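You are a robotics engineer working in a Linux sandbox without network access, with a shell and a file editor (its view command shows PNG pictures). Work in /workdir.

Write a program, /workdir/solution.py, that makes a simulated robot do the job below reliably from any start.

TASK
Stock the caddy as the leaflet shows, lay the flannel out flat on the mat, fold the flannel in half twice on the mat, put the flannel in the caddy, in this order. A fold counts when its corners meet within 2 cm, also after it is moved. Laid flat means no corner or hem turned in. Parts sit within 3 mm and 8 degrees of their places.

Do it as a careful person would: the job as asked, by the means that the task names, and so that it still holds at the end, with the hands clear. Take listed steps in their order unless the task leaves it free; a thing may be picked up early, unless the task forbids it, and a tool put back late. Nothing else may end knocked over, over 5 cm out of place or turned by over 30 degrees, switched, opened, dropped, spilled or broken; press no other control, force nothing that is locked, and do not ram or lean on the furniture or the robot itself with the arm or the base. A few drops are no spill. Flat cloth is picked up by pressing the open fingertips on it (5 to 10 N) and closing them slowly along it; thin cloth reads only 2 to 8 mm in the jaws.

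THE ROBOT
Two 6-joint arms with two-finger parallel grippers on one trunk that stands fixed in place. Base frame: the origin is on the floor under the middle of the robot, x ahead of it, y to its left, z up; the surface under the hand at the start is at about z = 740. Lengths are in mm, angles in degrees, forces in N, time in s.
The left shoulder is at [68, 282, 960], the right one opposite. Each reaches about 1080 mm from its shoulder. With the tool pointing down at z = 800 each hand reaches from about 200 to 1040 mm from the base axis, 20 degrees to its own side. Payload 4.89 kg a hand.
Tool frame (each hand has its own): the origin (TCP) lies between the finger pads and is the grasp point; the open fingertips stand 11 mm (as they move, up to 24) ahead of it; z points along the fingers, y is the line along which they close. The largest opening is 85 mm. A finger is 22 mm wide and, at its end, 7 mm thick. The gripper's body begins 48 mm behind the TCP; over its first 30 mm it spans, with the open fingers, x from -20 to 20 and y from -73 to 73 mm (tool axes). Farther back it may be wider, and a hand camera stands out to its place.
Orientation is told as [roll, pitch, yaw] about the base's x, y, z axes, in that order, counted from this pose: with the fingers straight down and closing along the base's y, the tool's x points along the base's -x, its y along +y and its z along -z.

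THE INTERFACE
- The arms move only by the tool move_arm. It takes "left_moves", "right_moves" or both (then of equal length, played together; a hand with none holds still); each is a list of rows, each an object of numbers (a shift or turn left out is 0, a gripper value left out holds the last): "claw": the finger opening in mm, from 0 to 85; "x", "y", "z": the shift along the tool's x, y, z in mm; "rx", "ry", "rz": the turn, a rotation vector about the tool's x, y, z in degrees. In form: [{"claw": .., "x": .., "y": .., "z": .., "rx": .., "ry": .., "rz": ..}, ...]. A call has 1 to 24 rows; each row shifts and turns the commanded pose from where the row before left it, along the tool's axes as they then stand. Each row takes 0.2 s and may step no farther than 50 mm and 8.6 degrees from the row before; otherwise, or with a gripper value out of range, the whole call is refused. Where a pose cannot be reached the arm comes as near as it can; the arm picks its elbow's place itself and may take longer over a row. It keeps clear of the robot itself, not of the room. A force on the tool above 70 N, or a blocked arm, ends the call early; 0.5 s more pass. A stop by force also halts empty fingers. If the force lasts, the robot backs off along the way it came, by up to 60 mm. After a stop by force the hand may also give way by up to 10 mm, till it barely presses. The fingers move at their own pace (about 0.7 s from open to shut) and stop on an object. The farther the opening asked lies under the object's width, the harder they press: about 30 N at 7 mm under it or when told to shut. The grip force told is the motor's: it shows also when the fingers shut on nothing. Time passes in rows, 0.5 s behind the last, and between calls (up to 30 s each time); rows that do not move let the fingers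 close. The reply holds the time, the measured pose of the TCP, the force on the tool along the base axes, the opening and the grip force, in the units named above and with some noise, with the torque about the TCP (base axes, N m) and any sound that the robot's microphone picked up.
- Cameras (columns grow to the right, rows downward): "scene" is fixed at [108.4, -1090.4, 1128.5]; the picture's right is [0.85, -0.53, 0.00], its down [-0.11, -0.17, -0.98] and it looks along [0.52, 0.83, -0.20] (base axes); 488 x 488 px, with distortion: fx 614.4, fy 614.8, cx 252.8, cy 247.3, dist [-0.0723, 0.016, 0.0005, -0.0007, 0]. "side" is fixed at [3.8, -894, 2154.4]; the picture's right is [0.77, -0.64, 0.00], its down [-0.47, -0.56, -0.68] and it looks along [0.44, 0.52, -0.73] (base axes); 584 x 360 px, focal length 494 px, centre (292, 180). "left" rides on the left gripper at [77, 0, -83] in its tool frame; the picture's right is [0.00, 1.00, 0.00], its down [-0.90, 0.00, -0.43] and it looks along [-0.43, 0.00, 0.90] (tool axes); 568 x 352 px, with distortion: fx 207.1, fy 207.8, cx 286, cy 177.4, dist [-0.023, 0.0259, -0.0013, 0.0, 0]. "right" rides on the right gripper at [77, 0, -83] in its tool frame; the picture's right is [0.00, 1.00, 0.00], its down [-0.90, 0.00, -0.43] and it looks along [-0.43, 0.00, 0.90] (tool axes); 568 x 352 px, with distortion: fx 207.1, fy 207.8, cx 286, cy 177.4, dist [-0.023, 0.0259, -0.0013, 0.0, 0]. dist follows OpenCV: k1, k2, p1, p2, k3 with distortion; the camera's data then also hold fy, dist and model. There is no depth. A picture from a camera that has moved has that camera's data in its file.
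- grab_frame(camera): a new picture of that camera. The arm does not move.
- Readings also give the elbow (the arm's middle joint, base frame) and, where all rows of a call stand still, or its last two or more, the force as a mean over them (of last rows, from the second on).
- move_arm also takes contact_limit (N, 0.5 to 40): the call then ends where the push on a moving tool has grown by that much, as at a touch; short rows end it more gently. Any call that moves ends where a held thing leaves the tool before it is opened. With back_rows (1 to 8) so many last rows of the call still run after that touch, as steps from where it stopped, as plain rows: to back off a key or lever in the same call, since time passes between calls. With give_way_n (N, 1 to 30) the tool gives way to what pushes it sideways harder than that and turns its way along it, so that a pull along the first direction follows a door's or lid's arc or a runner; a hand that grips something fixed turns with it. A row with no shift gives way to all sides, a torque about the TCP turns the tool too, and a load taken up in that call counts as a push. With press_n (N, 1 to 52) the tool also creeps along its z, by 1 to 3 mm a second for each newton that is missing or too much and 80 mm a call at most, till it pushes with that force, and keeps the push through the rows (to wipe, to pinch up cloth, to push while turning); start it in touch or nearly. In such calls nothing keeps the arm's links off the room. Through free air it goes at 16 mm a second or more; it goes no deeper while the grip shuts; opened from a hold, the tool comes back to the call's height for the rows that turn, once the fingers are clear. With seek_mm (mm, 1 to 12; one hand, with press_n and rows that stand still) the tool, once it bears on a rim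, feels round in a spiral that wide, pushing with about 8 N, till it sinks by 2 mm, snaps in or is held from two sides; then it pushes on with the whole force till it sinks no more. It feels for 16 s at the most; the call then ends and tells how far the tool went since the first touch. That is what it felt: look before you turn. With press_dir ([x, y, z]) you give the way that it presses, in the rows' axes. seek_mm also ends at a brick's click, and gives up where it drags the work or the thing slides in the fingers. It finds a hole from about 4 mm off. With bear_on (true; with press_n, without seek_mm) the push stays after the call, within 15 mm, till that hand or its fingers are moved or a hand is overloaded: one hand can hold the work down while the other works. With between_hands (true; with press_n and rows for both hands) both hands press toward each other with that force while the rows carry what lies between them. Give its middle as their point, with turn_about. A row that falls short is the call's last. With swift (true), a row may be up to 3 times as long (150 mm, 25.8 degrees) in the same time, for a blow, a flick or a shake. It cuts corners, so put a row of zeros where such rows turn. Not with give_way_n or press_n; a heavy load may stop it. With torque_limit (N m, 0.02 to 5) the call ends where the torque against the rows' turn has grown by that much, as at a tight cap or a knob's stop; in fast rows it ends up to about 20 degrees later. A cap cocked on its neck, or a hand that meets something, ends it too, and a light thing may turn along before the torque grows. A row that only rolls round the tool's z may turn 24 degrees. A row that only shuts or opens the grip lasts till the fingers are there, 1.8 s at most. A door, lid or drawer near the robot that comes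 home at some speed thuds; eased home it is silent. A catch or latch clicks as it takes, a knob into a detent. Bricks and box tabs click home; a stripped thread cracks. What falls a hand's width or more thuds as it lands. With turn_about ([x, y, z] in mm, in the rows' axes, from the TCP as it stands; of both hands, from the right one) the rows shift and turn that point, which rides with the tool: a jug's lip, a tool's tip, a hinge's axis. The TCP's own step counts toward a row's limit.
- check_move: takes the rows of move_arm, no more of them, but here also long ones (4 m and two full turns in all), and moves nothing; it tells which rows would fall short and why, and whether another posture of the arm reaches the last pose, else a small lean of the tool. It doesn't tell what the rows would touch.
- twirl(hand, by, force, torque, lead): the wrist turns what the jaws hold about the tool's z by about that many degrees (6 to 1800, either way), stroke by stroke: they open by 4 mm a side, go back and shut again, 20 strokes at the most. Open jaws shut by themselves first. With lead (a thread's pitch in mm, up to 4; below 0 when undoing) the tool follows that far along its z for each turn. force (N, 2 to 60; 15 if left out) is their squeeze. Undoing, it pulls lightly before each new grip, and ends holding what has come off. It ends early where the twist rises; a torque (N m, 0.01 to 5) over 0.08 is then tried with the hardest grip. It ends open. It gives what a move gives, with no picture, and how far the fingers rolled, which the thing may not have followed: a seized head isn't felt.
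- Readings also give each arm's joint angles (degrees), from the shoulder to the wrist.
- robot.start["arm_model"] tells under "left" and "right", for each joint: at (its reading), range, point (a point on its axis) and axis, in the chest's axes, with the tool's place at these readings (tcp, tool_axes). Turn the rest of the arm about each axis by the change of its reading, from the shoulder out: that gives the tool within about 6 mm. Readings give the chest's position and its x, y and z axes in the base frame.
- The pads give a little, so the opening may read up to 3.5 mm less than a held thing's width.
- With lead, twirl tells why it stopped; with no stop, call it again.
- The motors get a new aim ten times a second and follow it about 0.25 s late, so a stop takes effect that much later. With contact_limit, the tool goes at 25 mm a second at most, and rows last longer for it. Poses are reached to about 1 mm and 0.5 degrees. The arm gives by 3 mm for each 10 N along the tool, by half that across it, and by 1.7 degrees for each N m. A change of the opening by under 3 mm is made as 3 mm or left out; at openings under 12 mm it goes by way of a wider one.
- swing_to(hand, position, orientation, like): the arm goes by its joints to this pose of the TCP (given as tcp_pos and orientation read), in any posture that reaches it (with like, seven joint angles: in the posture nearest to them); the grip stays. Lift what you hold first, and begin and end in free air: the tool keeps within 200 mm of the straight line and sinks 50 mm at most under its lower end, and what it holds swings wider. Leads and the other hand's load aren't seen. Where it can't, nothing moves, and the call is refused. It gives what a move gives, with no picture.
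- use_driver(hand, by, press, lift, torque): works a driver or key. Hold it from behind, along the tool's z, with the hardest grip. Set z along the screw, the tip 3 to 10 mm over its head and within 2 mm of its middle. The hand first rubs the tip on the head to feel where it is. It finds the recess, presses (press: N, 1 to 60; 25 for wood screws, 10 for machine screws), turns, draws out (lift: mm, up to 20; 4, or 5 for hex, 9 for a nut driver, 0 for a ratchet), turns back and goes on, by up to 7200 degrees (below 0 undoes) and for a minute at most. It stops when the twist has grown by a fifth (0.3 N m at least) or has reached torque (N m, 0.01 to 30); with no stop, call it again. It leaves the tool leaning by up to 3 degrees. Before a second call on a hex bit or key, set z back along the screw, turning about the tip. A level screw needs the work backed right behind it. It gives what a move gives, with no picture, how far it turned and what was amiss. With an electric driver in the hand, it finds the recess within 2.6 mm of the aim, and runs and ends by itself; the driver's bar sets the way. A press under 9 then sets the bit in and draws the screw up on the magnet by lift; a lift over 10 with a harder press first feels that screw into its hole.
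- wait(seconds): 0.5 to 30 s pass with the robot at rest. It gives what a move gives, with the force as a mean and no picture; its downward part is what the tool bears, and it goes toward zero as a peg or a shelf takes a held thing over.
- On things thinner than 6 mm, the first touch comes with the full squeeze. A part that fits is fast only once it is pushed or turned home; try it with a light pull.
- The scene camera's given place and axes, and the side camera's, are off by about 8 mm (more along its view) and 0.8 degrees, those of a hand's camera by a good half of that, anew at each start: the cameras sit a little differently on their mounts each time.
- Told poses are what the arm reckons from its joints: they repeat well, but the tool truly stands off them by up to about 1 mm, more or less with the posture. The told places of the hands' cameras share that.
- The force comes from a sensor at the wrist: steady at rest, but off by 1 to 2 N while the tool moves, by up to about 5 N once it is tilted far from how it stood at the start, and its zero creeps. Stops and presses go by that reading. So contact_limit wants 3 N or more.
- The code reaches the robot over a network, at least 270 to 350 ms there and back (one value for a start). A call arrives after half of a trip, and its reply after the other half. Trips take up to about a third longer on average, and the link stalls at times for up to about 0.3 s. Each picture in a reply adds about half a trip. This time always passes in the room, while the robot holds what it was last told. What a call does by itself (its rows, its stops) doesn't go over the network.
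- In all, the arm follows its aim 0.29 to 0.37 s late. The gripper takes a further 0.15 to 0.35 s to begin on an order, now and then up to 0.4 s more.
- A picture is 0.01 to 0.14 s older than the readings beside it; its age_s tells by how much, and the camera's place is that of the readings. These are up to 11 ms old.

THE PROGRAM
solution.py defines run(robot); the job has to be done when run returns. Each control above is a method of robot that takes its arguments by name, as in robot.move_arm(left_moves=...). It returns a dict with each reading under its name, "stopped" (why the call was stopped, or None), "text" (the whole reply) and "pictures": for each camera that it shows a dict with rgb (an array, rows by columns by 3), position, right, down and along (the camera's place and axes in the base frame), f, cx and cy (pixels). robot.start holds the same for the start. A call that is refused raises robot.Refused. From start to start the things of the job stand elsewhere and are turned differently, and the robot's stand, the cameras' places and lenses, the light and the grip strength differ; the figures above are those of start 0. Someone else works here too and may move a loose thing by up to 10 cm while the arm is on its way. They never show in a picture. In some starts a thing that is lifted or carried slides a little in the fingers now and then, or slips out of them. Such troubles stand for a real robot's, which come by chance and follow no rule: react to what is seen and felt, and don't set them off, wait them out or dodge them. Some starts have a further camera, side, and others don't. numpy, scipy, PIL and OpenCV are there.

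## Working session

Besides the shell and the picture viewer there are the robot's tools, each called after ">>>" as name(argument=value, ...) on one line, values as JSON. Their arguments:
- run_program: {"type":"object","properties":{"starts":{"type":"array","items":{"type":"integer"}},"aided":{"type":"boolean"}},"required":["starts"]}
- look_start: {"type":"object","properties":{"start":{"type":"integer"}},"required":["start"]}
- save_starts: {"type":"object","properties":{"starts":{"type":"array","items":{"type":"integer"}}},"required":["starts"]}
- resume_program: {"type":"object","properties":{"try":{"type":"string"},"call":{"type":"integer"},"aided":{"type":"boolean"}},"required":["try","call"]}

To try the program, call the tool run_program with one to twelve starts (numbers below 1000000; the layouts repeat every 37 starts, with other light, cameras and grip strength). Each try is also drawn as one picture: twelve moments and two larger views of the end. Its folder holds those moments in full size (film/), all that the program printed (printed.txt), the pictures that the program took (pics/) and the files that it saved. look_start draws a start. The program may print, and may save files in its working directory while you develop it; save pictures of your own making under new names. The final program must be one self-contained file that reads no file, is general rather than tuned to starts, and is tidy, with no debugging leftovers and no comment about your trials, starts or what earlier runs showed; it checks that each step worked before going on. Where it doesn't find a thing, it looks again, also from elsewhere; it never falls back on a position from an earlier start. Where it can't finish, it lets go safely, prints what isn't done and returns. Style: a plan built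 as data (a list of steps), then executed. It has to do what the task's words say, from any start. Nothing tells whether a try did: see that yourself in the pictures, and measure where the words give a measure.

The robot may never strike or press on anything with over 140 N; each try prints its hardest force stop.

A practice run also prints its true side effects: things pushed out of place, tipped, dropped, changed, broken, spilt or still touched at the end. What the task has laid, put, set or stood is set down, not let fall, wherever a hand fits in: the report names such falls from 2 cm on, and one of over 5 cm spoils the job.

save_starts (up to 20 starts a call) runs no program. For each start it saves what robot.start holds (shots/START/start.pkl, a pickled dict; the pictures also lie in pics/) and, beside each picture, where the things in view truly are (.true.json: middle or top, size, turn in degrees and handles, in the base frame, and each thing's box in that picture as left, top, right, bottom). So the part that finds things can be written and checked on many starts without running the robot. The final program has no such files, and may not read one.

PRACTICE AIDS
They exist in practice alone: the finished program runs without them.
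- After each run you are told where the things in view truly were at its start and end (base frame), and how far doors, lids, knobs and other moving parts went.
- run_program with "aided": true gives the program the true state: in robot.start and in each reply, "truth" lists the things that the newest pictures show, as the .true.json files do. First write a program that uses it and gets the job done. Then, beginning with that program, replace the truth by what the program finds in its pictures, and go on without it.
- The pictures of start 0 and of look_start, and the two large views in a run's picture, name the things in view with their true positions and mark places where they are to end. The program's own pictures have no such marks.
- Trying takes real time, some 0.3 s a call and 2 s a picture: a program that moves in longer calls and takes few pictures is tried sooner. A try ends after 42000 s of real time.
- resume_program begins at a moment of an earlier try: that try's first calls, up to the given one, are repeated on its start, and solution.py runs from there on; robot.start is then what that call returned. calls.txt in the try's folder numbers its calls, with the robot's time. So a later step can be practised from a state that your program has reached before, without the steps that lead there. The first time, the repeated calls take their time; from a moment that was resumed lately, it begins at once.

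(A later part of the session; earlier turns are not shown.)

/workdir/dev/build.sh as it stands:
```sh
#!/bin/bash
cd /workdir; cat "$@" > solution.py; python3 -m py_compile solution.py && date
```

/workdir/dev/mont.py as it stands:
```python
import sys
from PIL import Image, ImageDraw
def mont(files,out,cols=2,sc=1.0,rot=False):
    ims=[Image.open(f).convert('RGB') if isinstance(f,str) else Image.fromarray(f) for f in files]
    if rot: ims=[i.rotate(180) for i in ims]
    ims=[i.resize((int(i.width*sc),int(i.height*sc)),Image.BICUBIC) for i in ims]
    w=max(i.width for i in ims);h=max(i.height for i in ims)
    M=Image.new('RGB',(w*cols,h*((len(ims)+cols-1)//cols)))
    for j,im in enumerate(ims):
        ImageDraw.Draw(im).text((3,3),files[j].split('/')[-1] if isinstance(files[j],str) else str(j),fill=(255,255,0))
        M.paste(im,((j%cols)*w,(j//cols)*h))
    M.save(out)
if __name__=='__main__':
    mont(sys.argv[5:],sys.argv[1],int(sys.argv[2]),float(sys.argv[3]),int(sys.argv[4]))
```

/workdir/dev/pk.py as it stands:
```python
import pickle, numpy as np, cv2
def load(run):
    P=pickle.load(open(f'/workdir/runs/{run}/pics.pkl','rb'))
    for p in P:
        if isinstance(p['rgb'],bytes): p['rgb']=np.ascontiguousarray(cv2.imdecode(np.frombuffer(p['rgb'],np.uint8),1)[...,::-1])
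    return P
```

```bash
cd /workdir; cat dev/lw.py | head -30; python dev/lw.py $(ls runs | grep -E '^05[23]_start[0-9]+$') 2>&1 | cut -c1-170 | head -120
```

```text
# stow story: true corners (sorted by layer as they lay after fold 2) at each picture from the last FOLDED before the stow
import sys,re,numpy as np
for run in sys.argv[1:]:
    L=open(f'/workdir/runs/{run}/log.txt').read().split('\n'); cal=[l for l in L if l.startswith('calibration')][-1]; mat=np.array(eval(cal[cal.index('['):]))[12:14]-[188,198]
    idx=[i for i,l in enumerate(L) if l.startswith('STEP put')]
    if not idx: continue
    print('==',run); order=None; prev=None; tag=''
    for l in L[idx[-1]:]:
        if l.startswith(('HOLDS','VAR','MISHAP','SHORT','LOST')): tag+=' '+l[:40]
        if l.startswith('   pic') and '[[' in l:
            c=np.array(eval(l[l.index('[['):l.index(']]')+2]),float)-[*mat,742]
            if order is None: order=np.argsort(c[:,2])
            c=c[order]
            if prev is not None and np.abs(c-prev).max()<3: continue
            prev=c; D=np.linalg.norm(c[:,None]-c,axis=-1).max(); m=np.median(c,0)
            print('p%-3s %-5s'%tuple(l.split()[1:3]),'at %4d,%4d,%3d '%tuple(m),' '.join('%3d,%3d,%3d|'%tuple(x) for x in c-m),'max %2d'%D,tag); tag=''
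== 052_start11
p104 left  at  107,  50,  7    0,  1, -6|   0,  0, -5|   2,  0,  5|  -2, -1,  8| max 15 
p105 left  at  106,  51,  8    1,  1, -6|   0,  0, -5|   0,  0,  5|  -8, -4,  7| max 16  HOLDS faces 4.0 6.4 [18. 24.]
p107 left  at  176,  50,  6   -1,  3, -5|   2,  0, -4|   1,  0,  4|  -6, -6,  8| max 17 
p109 scene at  127,  54, 59   -5,  6, -1|  -6, -2, -3|   5,  2,  1|  14, -5, 12| max 26 
p110 left  at  198,-224, 13    2,  3, -8|   9, -2, -7|  -2,  2,  7|  -3, -5, 15| max 26 
p113 right at  203,-225, 10   -3,  4, -5|   4, -1, -4|   3,  1,  4|  -4, -6,  8| max 16 
== 052_start14
p104 left  at  104,  47,  5   -6,  0, -4|   4,  7, -2|  -1, -1,  2|   1,  0,  6| max 13 
p105 left  at   92,  41,  4   -3,  1, -3|   7,  7, -1|  -1, -1,  1|   1, -1,  6| max 13  HOLDS faces 4.4 9.6 [18.1 24.1]
p107 left  at  167,  45,  5  -18,  8, -4|   4,  1, -2|  -2, -3,  2|   2, -1,  6| max 24 
p109 scene at  119,  46, 73  -22, 14, 12|  -1,  2, -8|   1, -2,  0|   7, -3,  0| max 36 
p110 left  at  190,-227,  7  -23, 13, -2|   3,  3, -2|  -2, -3,  2|   2, -3,  7| max 31 
== 052_start24
p134 left  at  103,  50,  5    0,  4, -4|   0, -1, -1|   2,  0,  1|   0,  0,  3| max  8 
p135 left  at  100,  49,  5    2,  5, -4|   1,  0,  0|  -1,  0,  0|  -4, -1,  3| max 12  HOLDS faces 4.8 12.2 [22.6 26.6]
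p137 left  at  177,  54,  5    3, 11, -3|   5,  4,  0|  -3, -4,  0|  -5, -8,  3| max 21 
p139 scene at  127,  56, 59  -17, 13, -5|   0,  2, -6|   0, -2,  5|   8, -8, 12| max 38 
p140 left  at  206,-226,  9    2, 10, -4|   7,  4,  0|  -2, -4,  0|  -4, -7,  3| max 19 
== 052_start25
p102 left  at  104,  52,  6    1,  0, -1|  -1,  0,  0|   3,  1,  0|  -5,  0,  5| max  9 
p103 left  at  104,  53,  8    1,  1, -1|  -1, -1,  0|   1,  2,  0| -15, -2,  3| max 17  HOLDS faces 3.6 4.8 [27.1 30.1]
p105 left  at  180,  55,  7    1,  6, -2|   1,  1,  0|  -1, -1,  0| -15, -3,  7| max 20 
p107 scene at  142,  53, 63  -14,  7, -5|  -2, -1, -2|   2, -1,  2|   8,  1, 20| max 34 
p108 left  at  201,-226, 12   -1,  6, -3|   2,  1, -1|   1, -1,  1| -14, -2, 10| max 20 
p111 right at  202,-226, 10   -1,  6, -3|   3,  1,  0|   1, -1,  0| -15, -4,  6| max 19 
== 052_start3
p107 left  at  105,  39,  4   -3,  1, -3|  -2,  2, -1|   4, -1,  1|   2, -1,  5| max 10 
p108 left  at  100,  39,  5    0,  1, -4|   2,  2,  0|   0, -1,  0|  -3, -2,  3| max  8  HOLDS faces 5.6 6.0 [ 9.6 19.6]
p110 left  at  169,  38,  2   -1,  5, -1|   3,  1,  0|   1, -1,  0|  -1, -3,  5| max 11 
p112 scene at  128,  42, 65   -9,  8, -1|  -2,  0, -5|   2,  0,  1|  11, -5,  7| max 26 
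p113 left  at  196,-230,  6   -3,  6, -1|   2,  1,  0|   1, -1,  0|  -1, -4,  5| max 13 
== 052_start6
p108 left  at  106,  56,  2   -2,  0, -1|   1,  0,  0|   5,  2,  0|  -1, -2,  7| max 10 
p109 left  at  103,  55,  3    0,  0, -2|   2,  0, -1|   0,  1,  1|  -9, -1,  6| max 14  HOLDS faces 3.9 11.5 [19.6 23.6]
p111 left  at  175,  55,  2    1, 12, -1|   1,  0, -1|  -1,  0,  1|  -7, -1,  8| max 17 
p113 scene at  129,  57, 65  -14, 17,-11|  -1, -3, -2|   1, -1,  2|  19,  1,  9| max 43 
p114 left  at  202,-226,  6    1, 18, -1|   0,  0, -1|   0,  0,  1|  -7, -2,  9| max 24 
== 052_start7
p102 left  at  100,  51,  5    2,  0, -4|  -2,  0, -1|   4,  4,  1|  -3, -3,  5| max 11 
p103 left  at   89,  49,  5    1,  0, -4|  -1,  0, -1|   3,  4,  1|  -4, -3,  5| max 12  HOLDS faces 12.3 9.6 [30. 32.]
p105 left  at  156,  45,  5    0,  2, -4|  -2, -2, -2|   5,  4,  2|   0, -4,  7| max 13 
p107 scene at  122,  49, 77   -8,  4, -1|  -3, -4,  1|   3,  6, -2|  13, -5,  6| max 25 
p108 left  at  181,-234,  9    0,  2, -4|  -1, -2, -2|   5,  6,  2|   0, -2,  6| max 11 
== 053_start1
p116 left  at   99,  57,  2    8, -1, -1|   1,  5,  0|  -5,  0,  0|  -1,  0,  5| max 14 
p117 left  at   90,  56,  2    8,  0,  0|   3,  5,  0|  -3,  0, -1|  -3,  0,  6| max 13  HOLDS faces 9.9 10.8 [30. 32.]
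p119 scene at  -52,  36,-59    2, -2, -8|  -2,  8, -3|  -4,  2,  3|   5, -3,  5| max 16 
p120 left  at   41,  35,  5   -5, -1,  0|  -4,  6,  0|   4,  1,  2|   9, -4, -3| max 17 
p122 scene at  -68,-218,-61    3, -2, -9|  -3,  6, -4|  -4,  2,  4|   7, -5,  5| max 17 
p123 left  at   80,-221, 10   -5, -1, -1|  -5,  6,  1|   5,  1,  2|  10, -5, -3| max 19 
== 053_start13
p103 left  at  104,  53,  3    0,  2, -2|  -1,  1, -1|   4, -1,  1|   0, -2,  6| max  9 
p104 left  at  103,  54,  3    0,  1, -2|   0,  0, -1|   2,  0,  1|  -4, -4,  6| max 11  HOLDS faces 4.4 6.4 [16.5 25.5]
p106 scene at  -65,  31,-76  -14,  7,  1|  -1,  0, -1|   1,  0, -1|  10, -7, 10| max 30 
p107 left  at   25,  36,  5    0,  4,  9|   0,  0,  2|   0,  0, -2|  12, -8, -2| max 21 
p109 scene at  -68,-227,-76  -14,  8,  0|  -1,  0, -1|   1,  0,  0|   8, -7,  9| max 29 
p110 left  at   66,-221,  9   -1,  5,  9|  -2,  0,  1|   1,  0, -2|  12, -7, -1| max 21 
== 053_start19
p152 left  at  106,  54,  6    0,  0, -5|   0,  0, -1|   7,  0,  1|   0, -3,  5| max 11 
p153 left  at  106,  54,  9    1,  1, -8|  -1,  0, -2|   4,  0,  2|  -8, -5,  3| max 15  HOLDS faces 5.5 8.4 [21.6 24.6]
p155 scene at  -58,  33,-77  -10,  0,  1|  -2,  2, -1|   2,  0, -4|   6, -2,  8| max 18 
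p156 left  at   24,  34,  2    0,  0,  9|   0,  1,  1|   0,  0, -1|  12, -5, -1| max 16 
p158 scene at  -63,-223,-77  -10,  0,  1|  -2,  3, -1|   2,  0, -3|   7, -2,  9| max 18 
p159 left  at   59,-221,  6   -1,  0,  9|   0,  0,  1|   0,  0, -1|  13, -6, -1| max 18 
== 053_start2
p136 left  at   99,  42,  4   -3, -3, -3|   2,  1, -1|   8,  4,  1|  -2, -1, 13| max 16 
p137 left  at   92,  40,  4   -2, -2, -3|   2,  0, -1|   6,  4,  1|  -3,  0, 12| max 16  HOLDS faces 10.5 12.8 [22.4 31.4]
p139 scene at  -56,  28,-64  -16, -3,  8|  -2,  0, -9|   2, 10, -6|  13,  0,  6| max 29 
p140 left  at   42,  24,  3    4, -2, 10|  -9,  0,  1|  -4, 10, -1|   7,  0, -2| max 19 
p142 scene at  -53,-226,-65  -19, -1,  8|  -1,  1,-11|   1, 10, -5|   6, -1,  5| max 27 
p143 left  at   77,-226,  7    3, -1,  9| -10,  0,  1|  -3,  9, -1|   8,  0, -2| max 18 
== 053_start20
p120 left  at   99,  65,  4   -4, -1, -1|   1,  3,  0|  -1, -2,  0|   1,  1,  2| max  6 
p121 left  at   89,  66,  4   -1,  0,  0|   3,  2,  0|   0, -3,  0|   0,  0,  2| max  7  HOLDS faces 7.7 12.5 [33.4 32.4]
p123 scene at  -67,  33,-59   -5,  0, -1|   0, 10, -5|   0, -2,  1|   3,  0,  2| max 14 
p124 left  at   52,  30,  5   -2,  2,  4| -10, 13, -4|   2, -2,  1|   5, -2, -1| max 21 
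p126 scene at  -65,-222,-59   -5,  1, -2|  -1, 11, -5|   1, -5,  2|   4, -1,  2| max 17 
p127 left  at   86,-224,  9   -4,  3,  6| -11, 14, -4|   4, -3,  1|   7, -4, -1| max 27 
p129 right at   87,-224,  9   -4,  3,  7|  -9, 13, -1|   4, -3,  1|   7, -4, -1| max 24 
p130 right at   86,-225,  9   -3,  3,  2|  -9, 13, -3|   3, -3,  1|   6, -4, -1| max 23 
== 053_start4
p134 left  at  109,  53,  6    0,  6, -5|  -1,  0, -2|   0,  0,  2|   5,  0,  2| max 11 
p135 left  at  108,  55,  8    0,  4, -7|   0, -2, -2|  -4,  0,  2|   2,  0,  3| max 11  HOLDS faces 4.0 6.0 [12.4 13.4]
p137 scene at  -58,  36,-77  -20,  5,  2|  -4, -7, -2|   4,  3,  5|   4, -3, -2| max 25 
p138 left  at   25,  37,  3    1,  7, 11|  -1, -5,  2|   9,  1, -2|  -1, -1, -2| max 17 
p140 scene at  -63,-217,-78  -18,  5,  2|  -2, -7, -2|   2,  2,  4|   5, -2, -2| max 25 
p141 left  at   62,-219,  9    0,  9, 11|  -1, -3,  3|  11,  0, -3|   0,  0, -4| max 21 
== 053_start6
p119 left  at  103,  54,  6   -1,  0, -5|   1,  0, -4|   3, -3,  4|  -1,  1,  7| max 12 
p120 left  at   97,  51,  6    0,  0, -5|   0,  0, -4|   0, -4,  4|  -4,  0,  6| max 11  HOLDS faces 8.1 13.1 [23.5 30. ]
p122 scene at  -60,  35,-71  -15,  8, -6|  -7,  2,-10|   7, -9,  6|   7, -2,  9| max 31 
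p123 left  at   27,  37,  3   -7, 11,  9| -10,  6,  1|   7,-10, -1|  13, -6, -2| max 28 
p125 scene at  -62,-225,-70  -14, 11, -6|  -4,  6,-10|   4, -9,  6|   7, -6, 10| max 32 
p126 left  at   66,-223,  7   -9, 11, 10| -10,  6,  2|   9, -7, -2|  16, -6, -2| max 33 
p131 left  at   58, 135,  2  -23, -1, -1|  -1,  6,  1|   1,-25, -1|  13,  1,  1| max 37  MISHAP run:1860 < stow:1802 < check_tray HOLDS left 5.5
p133 right at  263, 246, 10   90, 53,  6|  62, 27, -1| -71,-77,  0| -62,-27,  0| max 207  HOLDS left 3.9
p134 left  at  264, 247, 10   88, 55, 11|  63, 27,  0| -72,-77,  0| -63,-27,  0| max 209 
p135 right at  197, 192,  1  -42,-65,  0| -79,-65,  0|  42, 94,  0|  73, 65,  0| max 200  HOLDS left 3.9
p137 right at  208, 205,  1   72, 89,  0|  69,107,  0| -75,-100,  0| -69,-89,  0| max 252  HOLDS left 7.1
p139 right at  146, 180, 21  -33,-146,  0|  -3,-14,  9| 187,165,  0|   3, 14,-20| max 381  HOLDS left 2.8
p141 left  at  108, 239,  8  -95,-211, -3|  86, -1, -2| -86,176,  2|  93,  1,  2| max 388  HOLDS right 1.6
p142 left  at  131, 210,  3  -118,-182,  1|  65, 27, -1| -65,197, -4| 116,-27,  2| max 383 
p144 left  at  130, 188,  6   86,-138,  5| -109,-146, -5| -86,161, -5| 137,138,  6| max 376  HOLDS left 2.3
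```

```bash
cd /workdir; for r in $(ls runs | grep -E '^055_start[0-9]+$'); do grep -A3 "^HOLDS stack" runs/$r/log.txt | grep -E "scene|HOLDS" | tr '\n' ' ' | sed "s/^/$r /" | cut -c1-300; echo; done; cat dev/pq.py
```

```text
055_start12 HOLDS stack 5.8    pic 143 scene [[704, 106, 970], [706, 103, 982], [710, 103, 983], [699, 110, 969]] 993.0 0.12 

055_start15 HOLDS stack 4.4    pic 117 scene [[733, 316, 976], [783, 258, 743], [737, 310, 988], [740, 310, 979]] 990.0 0.13 

055_start16 HOLDS stack 6.3    pic 111 scene [[703, 126, 971], [704, 128, 968], [704, 122, 978], [700, 126, 971]] 991.0 0.11 

055_start17 HOLDS stack 3.9    pic 135 scene [[700, 259, 979], [756, 218, 754], [692, 268, 997], [704, 257, 976]] 997.0 0.13 

055_start18 HOLDS stack 4.3    pic 119 scene [[710, 162, 982], [701, 168, 995], [707, 165, 971], [702, 169, 977]] 995.0 0.12 

055_start21 HOLDS stack 53.2 HOLDS stack 2.9    pic 153 scene [[703, 319, 981], [729, 276, 754], [703, 317, 992], [704, 317, 988]] 992.0 0.12 

055_start22 HOLDS stack 4.8    pic 103 scene [[703, 272, 970], [688, 284, 977], [700, 271, 995], [753, 220, 743]] 995.0 0.13 HOLDS stack 4.0    pic 163 scene [[709, 272, 969], [711, 269, 974], [713, 269, 990], [755, 219, 743]] 990.0 0.13 

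055_start23 HOLDS stack 4.8    pic 118 scene [[701, 222, 978], [694, 230, 986], [690, 230, 995], [698, 222, 972]] 995.0 0.12 

055_start25 HOLDS stack 4.4    pic 117 scene [[751, 165, 970], [752, 166, 971], [755, 165, 968], [750, 170, 988]] 992.0 0.11 

055_start26 HOLDS stack 53.6 

055_start8 HOLDS stack 3.9    pic 107 scene [[724, 313, 972], [724, 313, 977], [715, 321, 985], [727, 308, 969]] 985.0 0.12 

055_start9 HOLDS stack 4.3    pic 136 scene [[706, 122, 967], [708, 117, 981], [713, 115, 981], [705, 121, 969]] 990.0 0.12 

# usage: pq.py out-cols scale crop run:idx,idx run:idx ...   (crop: c = centre crop, f = full)
import sys,pickle
sys.path.insert(0,'/workdir/dev')
from mont import mont
from pk import load
import numpy as np
from PIL import Image, ImageDraw
cols,sc,crop=int(sys.argv[1]),float(sys.argv[2]),sys.argv[3]
ims=[]
for a in sys.argv[4:]:
    run,idx=a.split(':')
    P=load(run)
    I=[]
    for t in idx.split(','):
        if '-' in t[1:]: x,y=t.split('-'); I+=list(range(int(x),int(y)+1))
        else: I.append(int(t))
    for i in I:
        if i>=len(P): continue
        im=Image.fromarray(P[i]['rgb'])
        if P[i]['cam'] in('left','right'):
            im=im.rotate(180)
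            if crop=='c': im=im.crop((142,50,422,270))
        elif crop=='c': im=im.crop((130,120,410,340))
        else: im=im.crop((0,60,488,412))
        ImageDraw.Draw(im).text((3,im.size[1]-12),f"{run[8:]} {i} {P[i]['cam']}",fill=(255,60,60))
        ims.append(np.array(im))
mont(ims,'/workdir/v/a.png',cols,sc)
```

```bash
cd /workdir/dev; python pq.py 4 1.6 c 055_start16:110,112,113 055_start15:116 055_start25:116,118 055_start18:120,121 055_start23:117,119,120 055_start22:102
```

```text
(no output)
```

View /workdir/v/a.png

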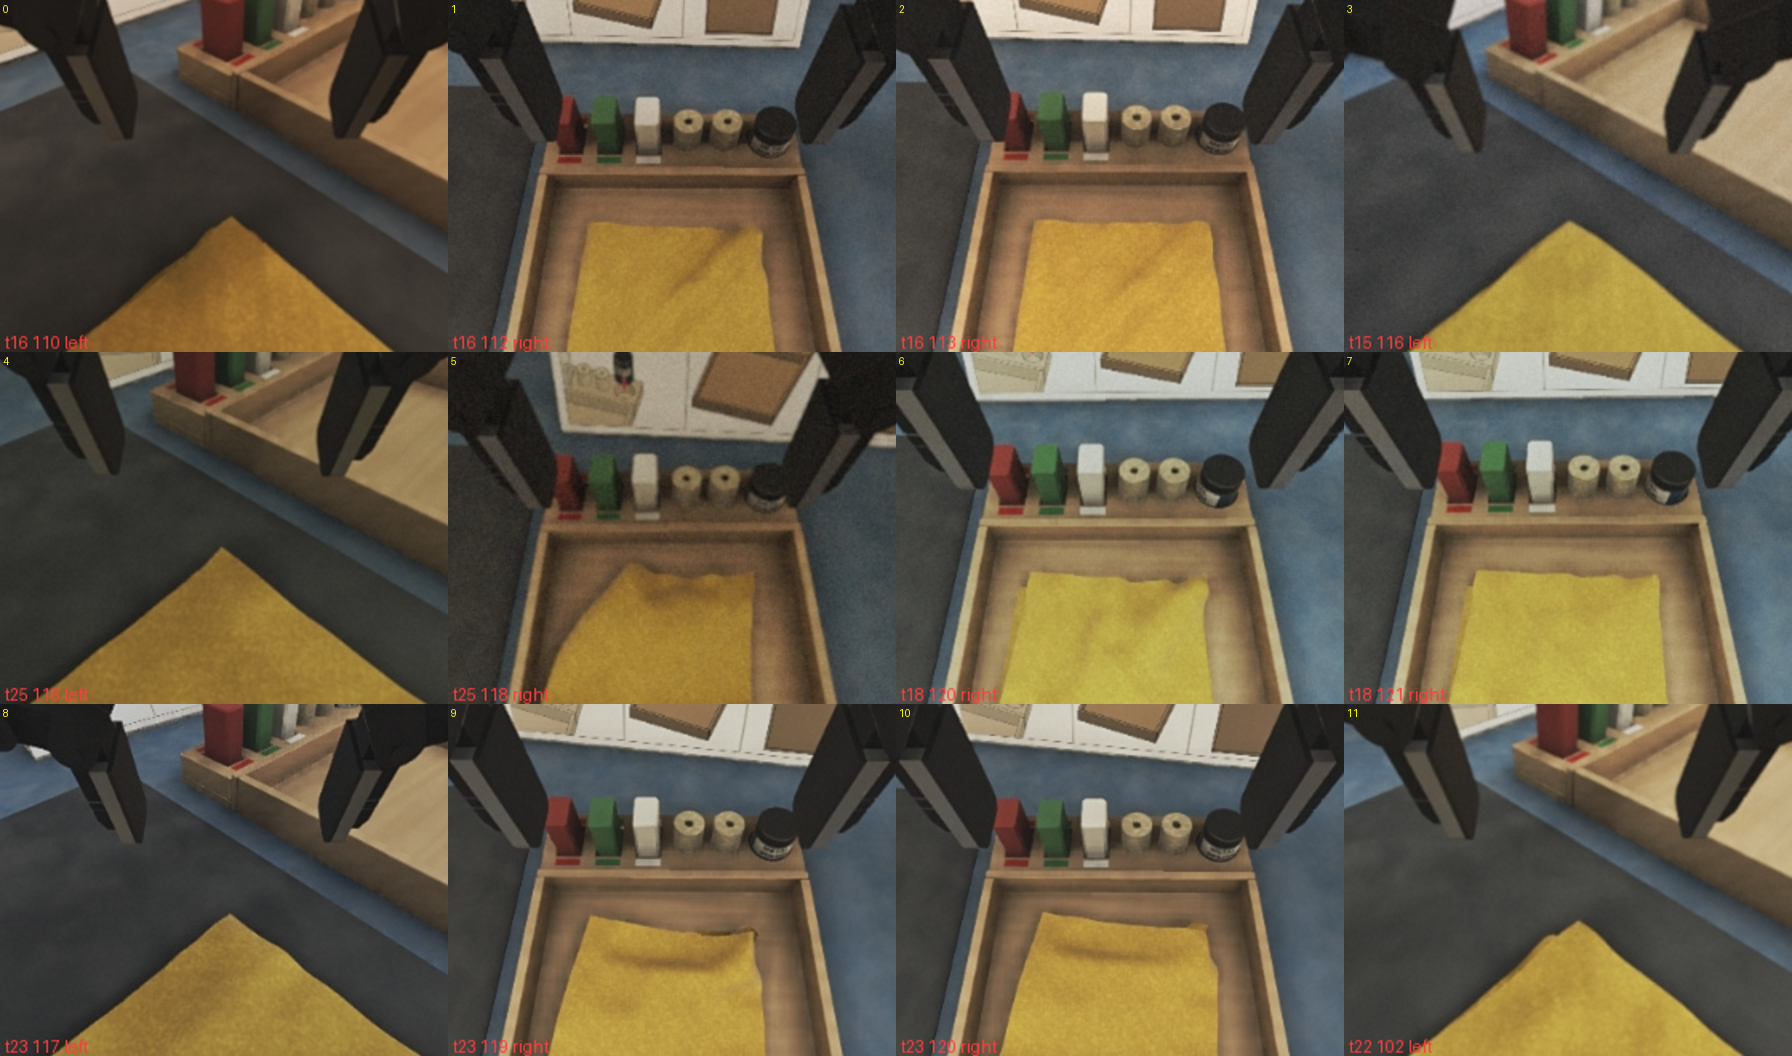

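```bash
cd /workdir; for r in $(ls runs | grep -E '^055_start[0-9]+$'); do grep -B2 "^HOLDS stack" runs/$r/log.txt | grep "^   t" | sed -E "s/\{.*\}//; s/stopped in row ([0-9]+).*one/STOP\1/; s/^/${r#055_start} /" | tr -s ' '; done; echo; grep -h -B2 -E "^HOLDS (left|right) [01]\.[0-3]" runs/055*/log.txt | grep press_n | sed -E "s/\{.*\}//" | tr -s ' ' | cut -c1-200; grep -c "held thing left" runs/055*/log.txt
```

```text
12 t 1125.9 w 3 n 3 L [752.1 59.3 762.5 10.4 -10.7 -45.6] F[-0.6 -1. 1.8] o70.6 g0.1
12 t 1135.3 w 58 n 10 L [751.4 59.1 767.7 10.6 -10.8 -45.6] F[-1. -1.1 4.7] o5.8 g7.0
15 t 815.5 w 4 n 3 L [780. 263.5 762.2 10.2 -11.1 -47.8] F[ 0.1 0.2 -0.6] o70.4 g0.0
15 t 825.1 w 102 n 10 L [779.3 263.6 768.2 10.2 -11.1 -47.9] F[-1.9 -0.1 5.8] o4.4 g7.4
16 t 772.8 w 6 n 3 L [752.1 76.1 762.5 10.7 -10.4 -44.6] F[-0.4 -0.1 0.7] o69.9 g0.1
16 t 782.2 w 113 n 10 L [751.2 76.2 767.9 10.5 -10.4 -44.6] F[-1.4 0.2 5.1] o6.3 g6.0
17 t 1220.4 w 3 n 3 L [746.8 210.1 761.2 10.4 -10.8 -47.2] F[-0.2 0. 1.3] o70.3 g0.0
17 t 1230.6 w 62 n 10 L [746.1 210.8 767.9 10.4 -10.9 -47.1] F[-0.9 -0.7 3.9] o3.9 g14.6
18 t 933.4 w 4 n 3 L [754. 115.9 761.8 10.7 -10.5 -45. ] F[ 0.3 -0.6 0.4] o70.4 g0.1
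18 t 942.5 w 86 n 10 L [754. 116.5 768.3 10.7 -10.7 -44.9] F[-1.2 0.6 5.4] o4.3 g5.6
21 t 814.5 w 4 n 3 L [752.4 268.7 762.2 10.4 -10.5 -45. ] F[-2.2 0.2 0.8] o70.5 g0.1
21 t 817.0 w 12 n 10 STOP4 L [752.6 269.2 764.3 10.4 -10.4 -45.1] F[-2.9 0.1 2.9] o53.2 g0.5
21 t 1272.6 w 4 n 3 L [750. 268. 761.9 10.2 -10.6 -46.6] F[-3.2 1.6 1.1] o70.5 g0.0
21 t 1278.0 w 37 n 10 L [749.5 267.8 768. 10.2 -10.7 -46.5] F[-4.3 0. 4.8] o2.9 g42.3
22 t 736.4 w 5 n 3 L [748.3 225.3 762.7 10.4 -10.8 -45.8] F[0.8 0.2 0.6] o70.4 g0.1
22 t 745.9 w 109 n 10 L [748.2 225.1 768.1 10.6 -10.9 -45.9] F[-0.5 0.4 4.7] o4.8 g5.7
22 t 1419.2 w 3 n 3 L [754.7 224.3 762.2 10.5 -10.7 -46.9] F[0.4 1.1 1.2] o70.4 g0.0
22 t 1428.5 w 64 n 10 L [754.3 224.8 768.1 10.2 -10.9 -46.9] F[0.9 0.5 3.8] o4.0 g11.3
23 t 881.9 w 3 n 3 L [747.8 175.7 761.9 10.8 -10.5 -44.2] F[-1.5 -0.6 1.8] o70.0 g0.0
23 t 890.6 w 86 n 10 L [748.2 176.1 768.2 10.5 -10.2 -44.2] F[-3.6 0.8 5.1] o4.8 g8.1
25 t 870.0 w 4 n 3 L [795.3 119.8 762.4 10.2 -10.7 -47.7] F[-1.1 0.5 0.3] o70.0 g0.0
25 t 879.0 w 107 n 10 L [794.6 120.2 768. 9.9 -11. -47.7] F[-5. 1.3 5.6] o4.4 g8.1
26 t 876.4 w 3 n 3 L [756.3 77.5 762. 10.7 -10.7 -44.6] F[0.3 0.9 0.6] o70.1 g0.1
26 t 879.1 w 11 n 10 STOP4 L [756. 78. 764.3 10.8 -10.7 -44.7] F[1.2 0.3 1. ] o53.6 g0.1
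8 t 791.3 w 5 n 3 L [768.5 259.5 762.4 9.8 -11.1 -48.8] F[-0.2 0.2 -0.4] o69.9 g0.1
8 t 801.3 w 100 n 10 L [768.2 259.8 769. 10. -11.3 -48.8] F[-0.6 -0.2 4.4] o3.9 g7.6
9 t 938.2 w 4 n 3 L [752.5 72.2 762.3 10.1 -11.1 -47.5] F[0. 0.7 0.3] o70.3 g0.2
9 t 943.8 w 41 n 10 L [752.4 72.4 768.5 10.2 -11.3 -47.5] F[-0.6 1.5 4.3] o4.3 g23.0

 t 757.0 w 42 n 7 R [623.5 56.2 768.3 -0.1 0.1 43. ] F[-1.9 -0.6 4.9] o1.1 g34.6
 t 989.1 w 75 n 7 R [635.7 331.4 765.7 8.7 5.1 30.3] F[-0.6 0.1 5.2] o0.0 g29.2
 t 450.5 w 45 n 7 L [819.7 209.9 767.6 -0. 0.2 3.6] F[-1.4 -0.1 6.2] o0.0 g23.5
 t 306.6 w 130 n 7 L [773.5 227.5 768.6 0.2 -0. 62.1] F[-0.8 -0.3 4.8] o0.0 g1.1
 t 896.9 w 90 n 7 L [619.6 495.1 767.4 -0.2 0.1 -45. ] F[-0.4 -0.2 4.7] o1.7 g0.6
 t 343.5 w 86 n 7 L [821. 473.4 768.5 0. -0.1 -42.9] F[-1.3 -0.4 4.7] o0.0 g0.7
runs/055_start12/log.txt:1
runs/055_start15/log.txt:0
runs/055_start16/log.txt:0
runs/055_start17/log.txt:0
runs/055_start18/log.txt:2
runs/055_start21/log.txt:1
runs/055_start22/log.txt:0
runs/055_start23/log.txt:0
runs/055_start25/log.txt:0
runs/055_start26/log.txt:1
runs/055_start8/log.txt:0
runs/055_start9/log.txt:2
```

```bash
cd /workdir; grep -A14 "^NUDGE" runs/055_start9/log.txt runs/055_start12/log.txt runs/055_start16/log.txt runs/055_start26/log.txt -h | grep -E "^NUDGE|^   t" | sed -E "s/'press_dir': \[[^]]*\]//; s/stopped in row ([0-9]+).*as t/STOP\1/" | tr -s ' ' | cut -c1-160; grep -h -E "^(NUDGE|STOCK green|MISHAP stock)" runs/055_start{9,12,16,26}/log.txt | cut -c1-110; grep -n "def known" -A16 dev/*.py | head -40; cat dev/xb.sh
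```

```text
NUDGE green stick [ 768.8 -301.7 153.7] 2 [-20. -34.6 0. ]
 t 182.0 w 12 n 12 R [ 768.8 -303. 798.4 -0.2 -0.2 -0.3] F[-0.7 -0.9 0.6] o0.0 g17.0
 t 183.9 w 5 n 1 {'contact_limit': 3.0} STOP1 R [ 768.3 -303. 783.3 -0.2 -0.3 -0.3] F[0. 0.7 0.9] o0.0 g17.4
 t 186.2 w 8 n 7 {'press_n': 4.0, } R [ 749. -338.4 783.2 -0.1 -0.2 -0.3] F[0. 1.2 2.7] o0.0 g17.0
 t 187.6 w 4 n 2 R [ 749.3 -338.6 868.7 -0.1 -0.3 -0.3] F[-0.7 -1. -0.1] o0.0 g17.0
 t 190.4 w 7 n 9 R [ 743.5 -258.1 918. 0.1 -0. -59.9] F[ 0. -1.1 0.4] o85.2 g0.0
 t 193.6 w 6 n 9 R [ 719.5 -301.5 920.8 0. 0.2 -0.1] F[-0.6 -0.4 0.6] o85.2 g0.1
 t 197.0 w 5 n 9 R [ 743.5 -345.5 920.1 -0.1 0. 60.2] F[ 0. -0.2 0.3] o85.2 g0.0
NUDGE green stick [ 812.3 -201.3 87.6] 1 [-38.6 10.4 0. ]
 t 122.2 w 11 n 11 R [ 812.4 -201. 815.4 0.3 0.1 0.1] F[0.3 0. 0. ] o0.0 g28.3
 t 124.1 w 5 n 1 {'contact_limit': 3.0} STOP1 R [ 812.1 -200.9 800.7 0.3 0.1 0.1] F[ 0.1 -0.4 1.4] o0.0 g28.6
 t 126.5 w 13 n 7 {'press_n': 4.0, } R [ 773.8 -190.2 800.6 0.5 0.1 0.1] F[ 1.3 -0.2 3.6] o0.0 g24.9
 t 127.9 w 5 n 2 R [ 773.5 -190.2 867.4 0.3 0.1 0.1] F[ 1.1 0.6 -0.2] o0.0 g28.2
 t 130.7 w 7 n 9 R [ 787.4 -158.3 917. -0.6 -0.2 -59.9] F[ 0.4 -0.2 0.3] o85.3 g0.0
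 t 134.0 w 5 n 9 R [ 761.8 -201.8 920.3 0.1 0.3 -0.1] F[ 0.4 0.2 -0.7] o85.3 g0.0
 t 137.2 w 5 n 9 R [ 786.7 -244.5 919.6 0.4 -0. 60. ] F[-0.5 0.5 0.4] o85.3 g0.0
NUDGE green stick [ 784.5 -141.3 -90.1] 2 [-20. 34.6 0. ]
 t 111.1 w 14 n 18 R [ 784.6 -141.3 804.3 -0.3 0.3 0.1] F[ 0.3 -0.6 0.5] o0.0 g22.6
 t 113.0 w 5 n 1 {'contact_limit': 3.0} STOP1 R [ 784.9 -141.1 790.1 -0.2 0.3 0.1] F[ 0.2 -0.1 1.1] o0.0 g21.8
 t 115.5 w 9 n 7 {'press_n': 4.0, } R [ 765.7 -107. 789.8 -0. 0.3 0.1] F[ 0.7 -1.8 3.7] o0.0 g19.0
 t 116.9 w 3 n 2 R [ 765.1 -106. 868.2 -0.2 0.3 0.1] F[-0.1 -0.7 -0.4] o0.0 g22.3
 t 119.7 w 4 n 9 R [759. -97.1 918.3 -0.1 0. -60.2] F[-0.2 -0.3 -0.4] o85.3 g0.1
 t 123.0 w 7 n 9 R [ 735.6 -141.5 919.8 -0. 0.1 0.3] F[ 0.1 0.3 -0.3] o85.3 g0.0
 t 126.3 w 6 n 9 R [ 759.5 -184.7 918.7 -0.3 0.2 59.7] F[ 0. -0.1 -0.2] o85.3 g0.0
NUDGE green stick [ 783.4 -140.9 -90.3] 2 [-20. 34.6 0. ]
 t 117.8 w 11 n 18 R [ 784. -141.3 805.9 0.1 -0.1 0.1] F[0. 0.3 0.2] o0.0 g25.9
 t 119.8 w 6 n 1 {'contact_limit': 3.0} STOP1 R [ 783.9 -141.1 790.4 0.1 -0.1 0.1] F[0.2 0.4 1. ] o0.0 g24.8
 t 122.2 w 8 n 7 {'press_n': 4.0, } R [ 765.3 -107. 790.4 0.2 -0.1 0.1] F[ 0.4 -1.3 3.4] o0.0 g24.6
 t 123.6 w 4 n 2 R [ 764.6 -106.1 868.1 0.1 0. 0.1] F[ 0.5 0.3 -0.6] o0.0 g26.0
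 t 126.4 w 5 n 9 R [757.7 -96.9 918.3 -0. 0.1 -60. ] F[-0.3 0.2 -0.1] o84.9 g0.0
 t 129.8 w 5 n 9 R [ 733.2 -139.7 919.9 -0.4 0.3 -0.3] F[ 0. 0.3 -0.3] o84.9 g0.1
 t 133.2 w 7 n 9 R [ 757.7 -183.5 920. -0.1 -0.3 60.2] F[0. 0.4 0.1] o84.9 g0.1
MISHAP stock:1267 < put:1194 < carry:1166
STOCK green stick [ 686.1 -305.4  218.5] 0 Goal(spot=(20.0, 0.0), level=746.0, stance=2, rim=746.0) right [ 69
MISHAP stock:1267 < put:1194 < carry:1166
NUDGE green stick [ 768.8 -301.7  153.7] 2 [-20.  -34.6   0. ]
STOCK green stick [ 750.  -335.8  154.4] 2 Goal(spot=(118.0, 58.0), level=748.0, stance=0, rim=767.7) right [ 
MISHAP stock:1267 < pick:1145
STOCK green stick [ 823.6 -334.5  246.6] 0 Goal(spot=(20.0, 0.0), level=746.0, stance=2, rim=746.0) right [ 80
MISHAP stock:1267 < put:1194 < carry:1166
NUDGE green stick [ 812.3 -201.3   87.6] 1 [-38.6  10.4   0. ]
STOCK green stick [ 774.  -190.7   88.3] 1 Goal(spot=(118.0, 58.0), level=748.0, stance=0, rim=767.7) right [ 
STOCK green stick [ 662.3 -407.4  150.8] 0 Goal(spot=(20.0, 0.0), level=746.0, stance=2, rim=746.0) right [ 67
NUDGE green stick [ 784.5 -141.3  -90.1] 2 [-20.   34.6   0. ]
STOCK green stick [ 764.8 -107.3   89.8] 2 Goal(spot=(118.0, 58.0), level=748.0, stance=0, rim=767.7) right [7
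STOCK green stick [ 806.3 -465.9  114.1] 0 Goal(spot=(20.0, 0.0), level=746.0, stance=2, rim=746.0) right [ 78
NUDGE green stick [ 783.4 -140.9  -90.3] 2 [-20.   34.6   0. ]
STOCK green stick [ 765.8 -106.9   89.3] 2 Goal(spot=(118.0, 58.0), level=748.0, stance=0, rim=767.7) right [ 
dev/states.py:12:def known(robot, rig, bench, start=None):
dev/states.py-13-    if start is None:
dev/states.py-14-        here = np.r_[robot.start["left_tcp_pos"], robot.start["right_tcp_pos"]]
dev/states.py-15-        start = min(STARTS, key=lambda s: norm(here - STARTS[s]))
dev/states.py-16-    state = STATES[start]
dev/states.py-17-    rig.mounts = {k: np.array(v) for k, v in state["mounts"].items()}
dev/states.py-18-    rig.eyes = {k: np.array(v) for k, v in state["eyes"].items()}
dev/states.py-19-    bench.mat, bench.caddy = np.array(state["mat"]), np.array(state["caddy"])
dev/states.py-20-    log("calibration 1", [0] * 12 + state["mat"])
dev/states.py-21-    return start
#!/bin/bash
cd /workdir; dev/build.sh src/a_core.py src/b_fit.py src/d_bench.py src/c_see.py src/e_stock.py src/f_fold.py dev/states.py "$@"
```

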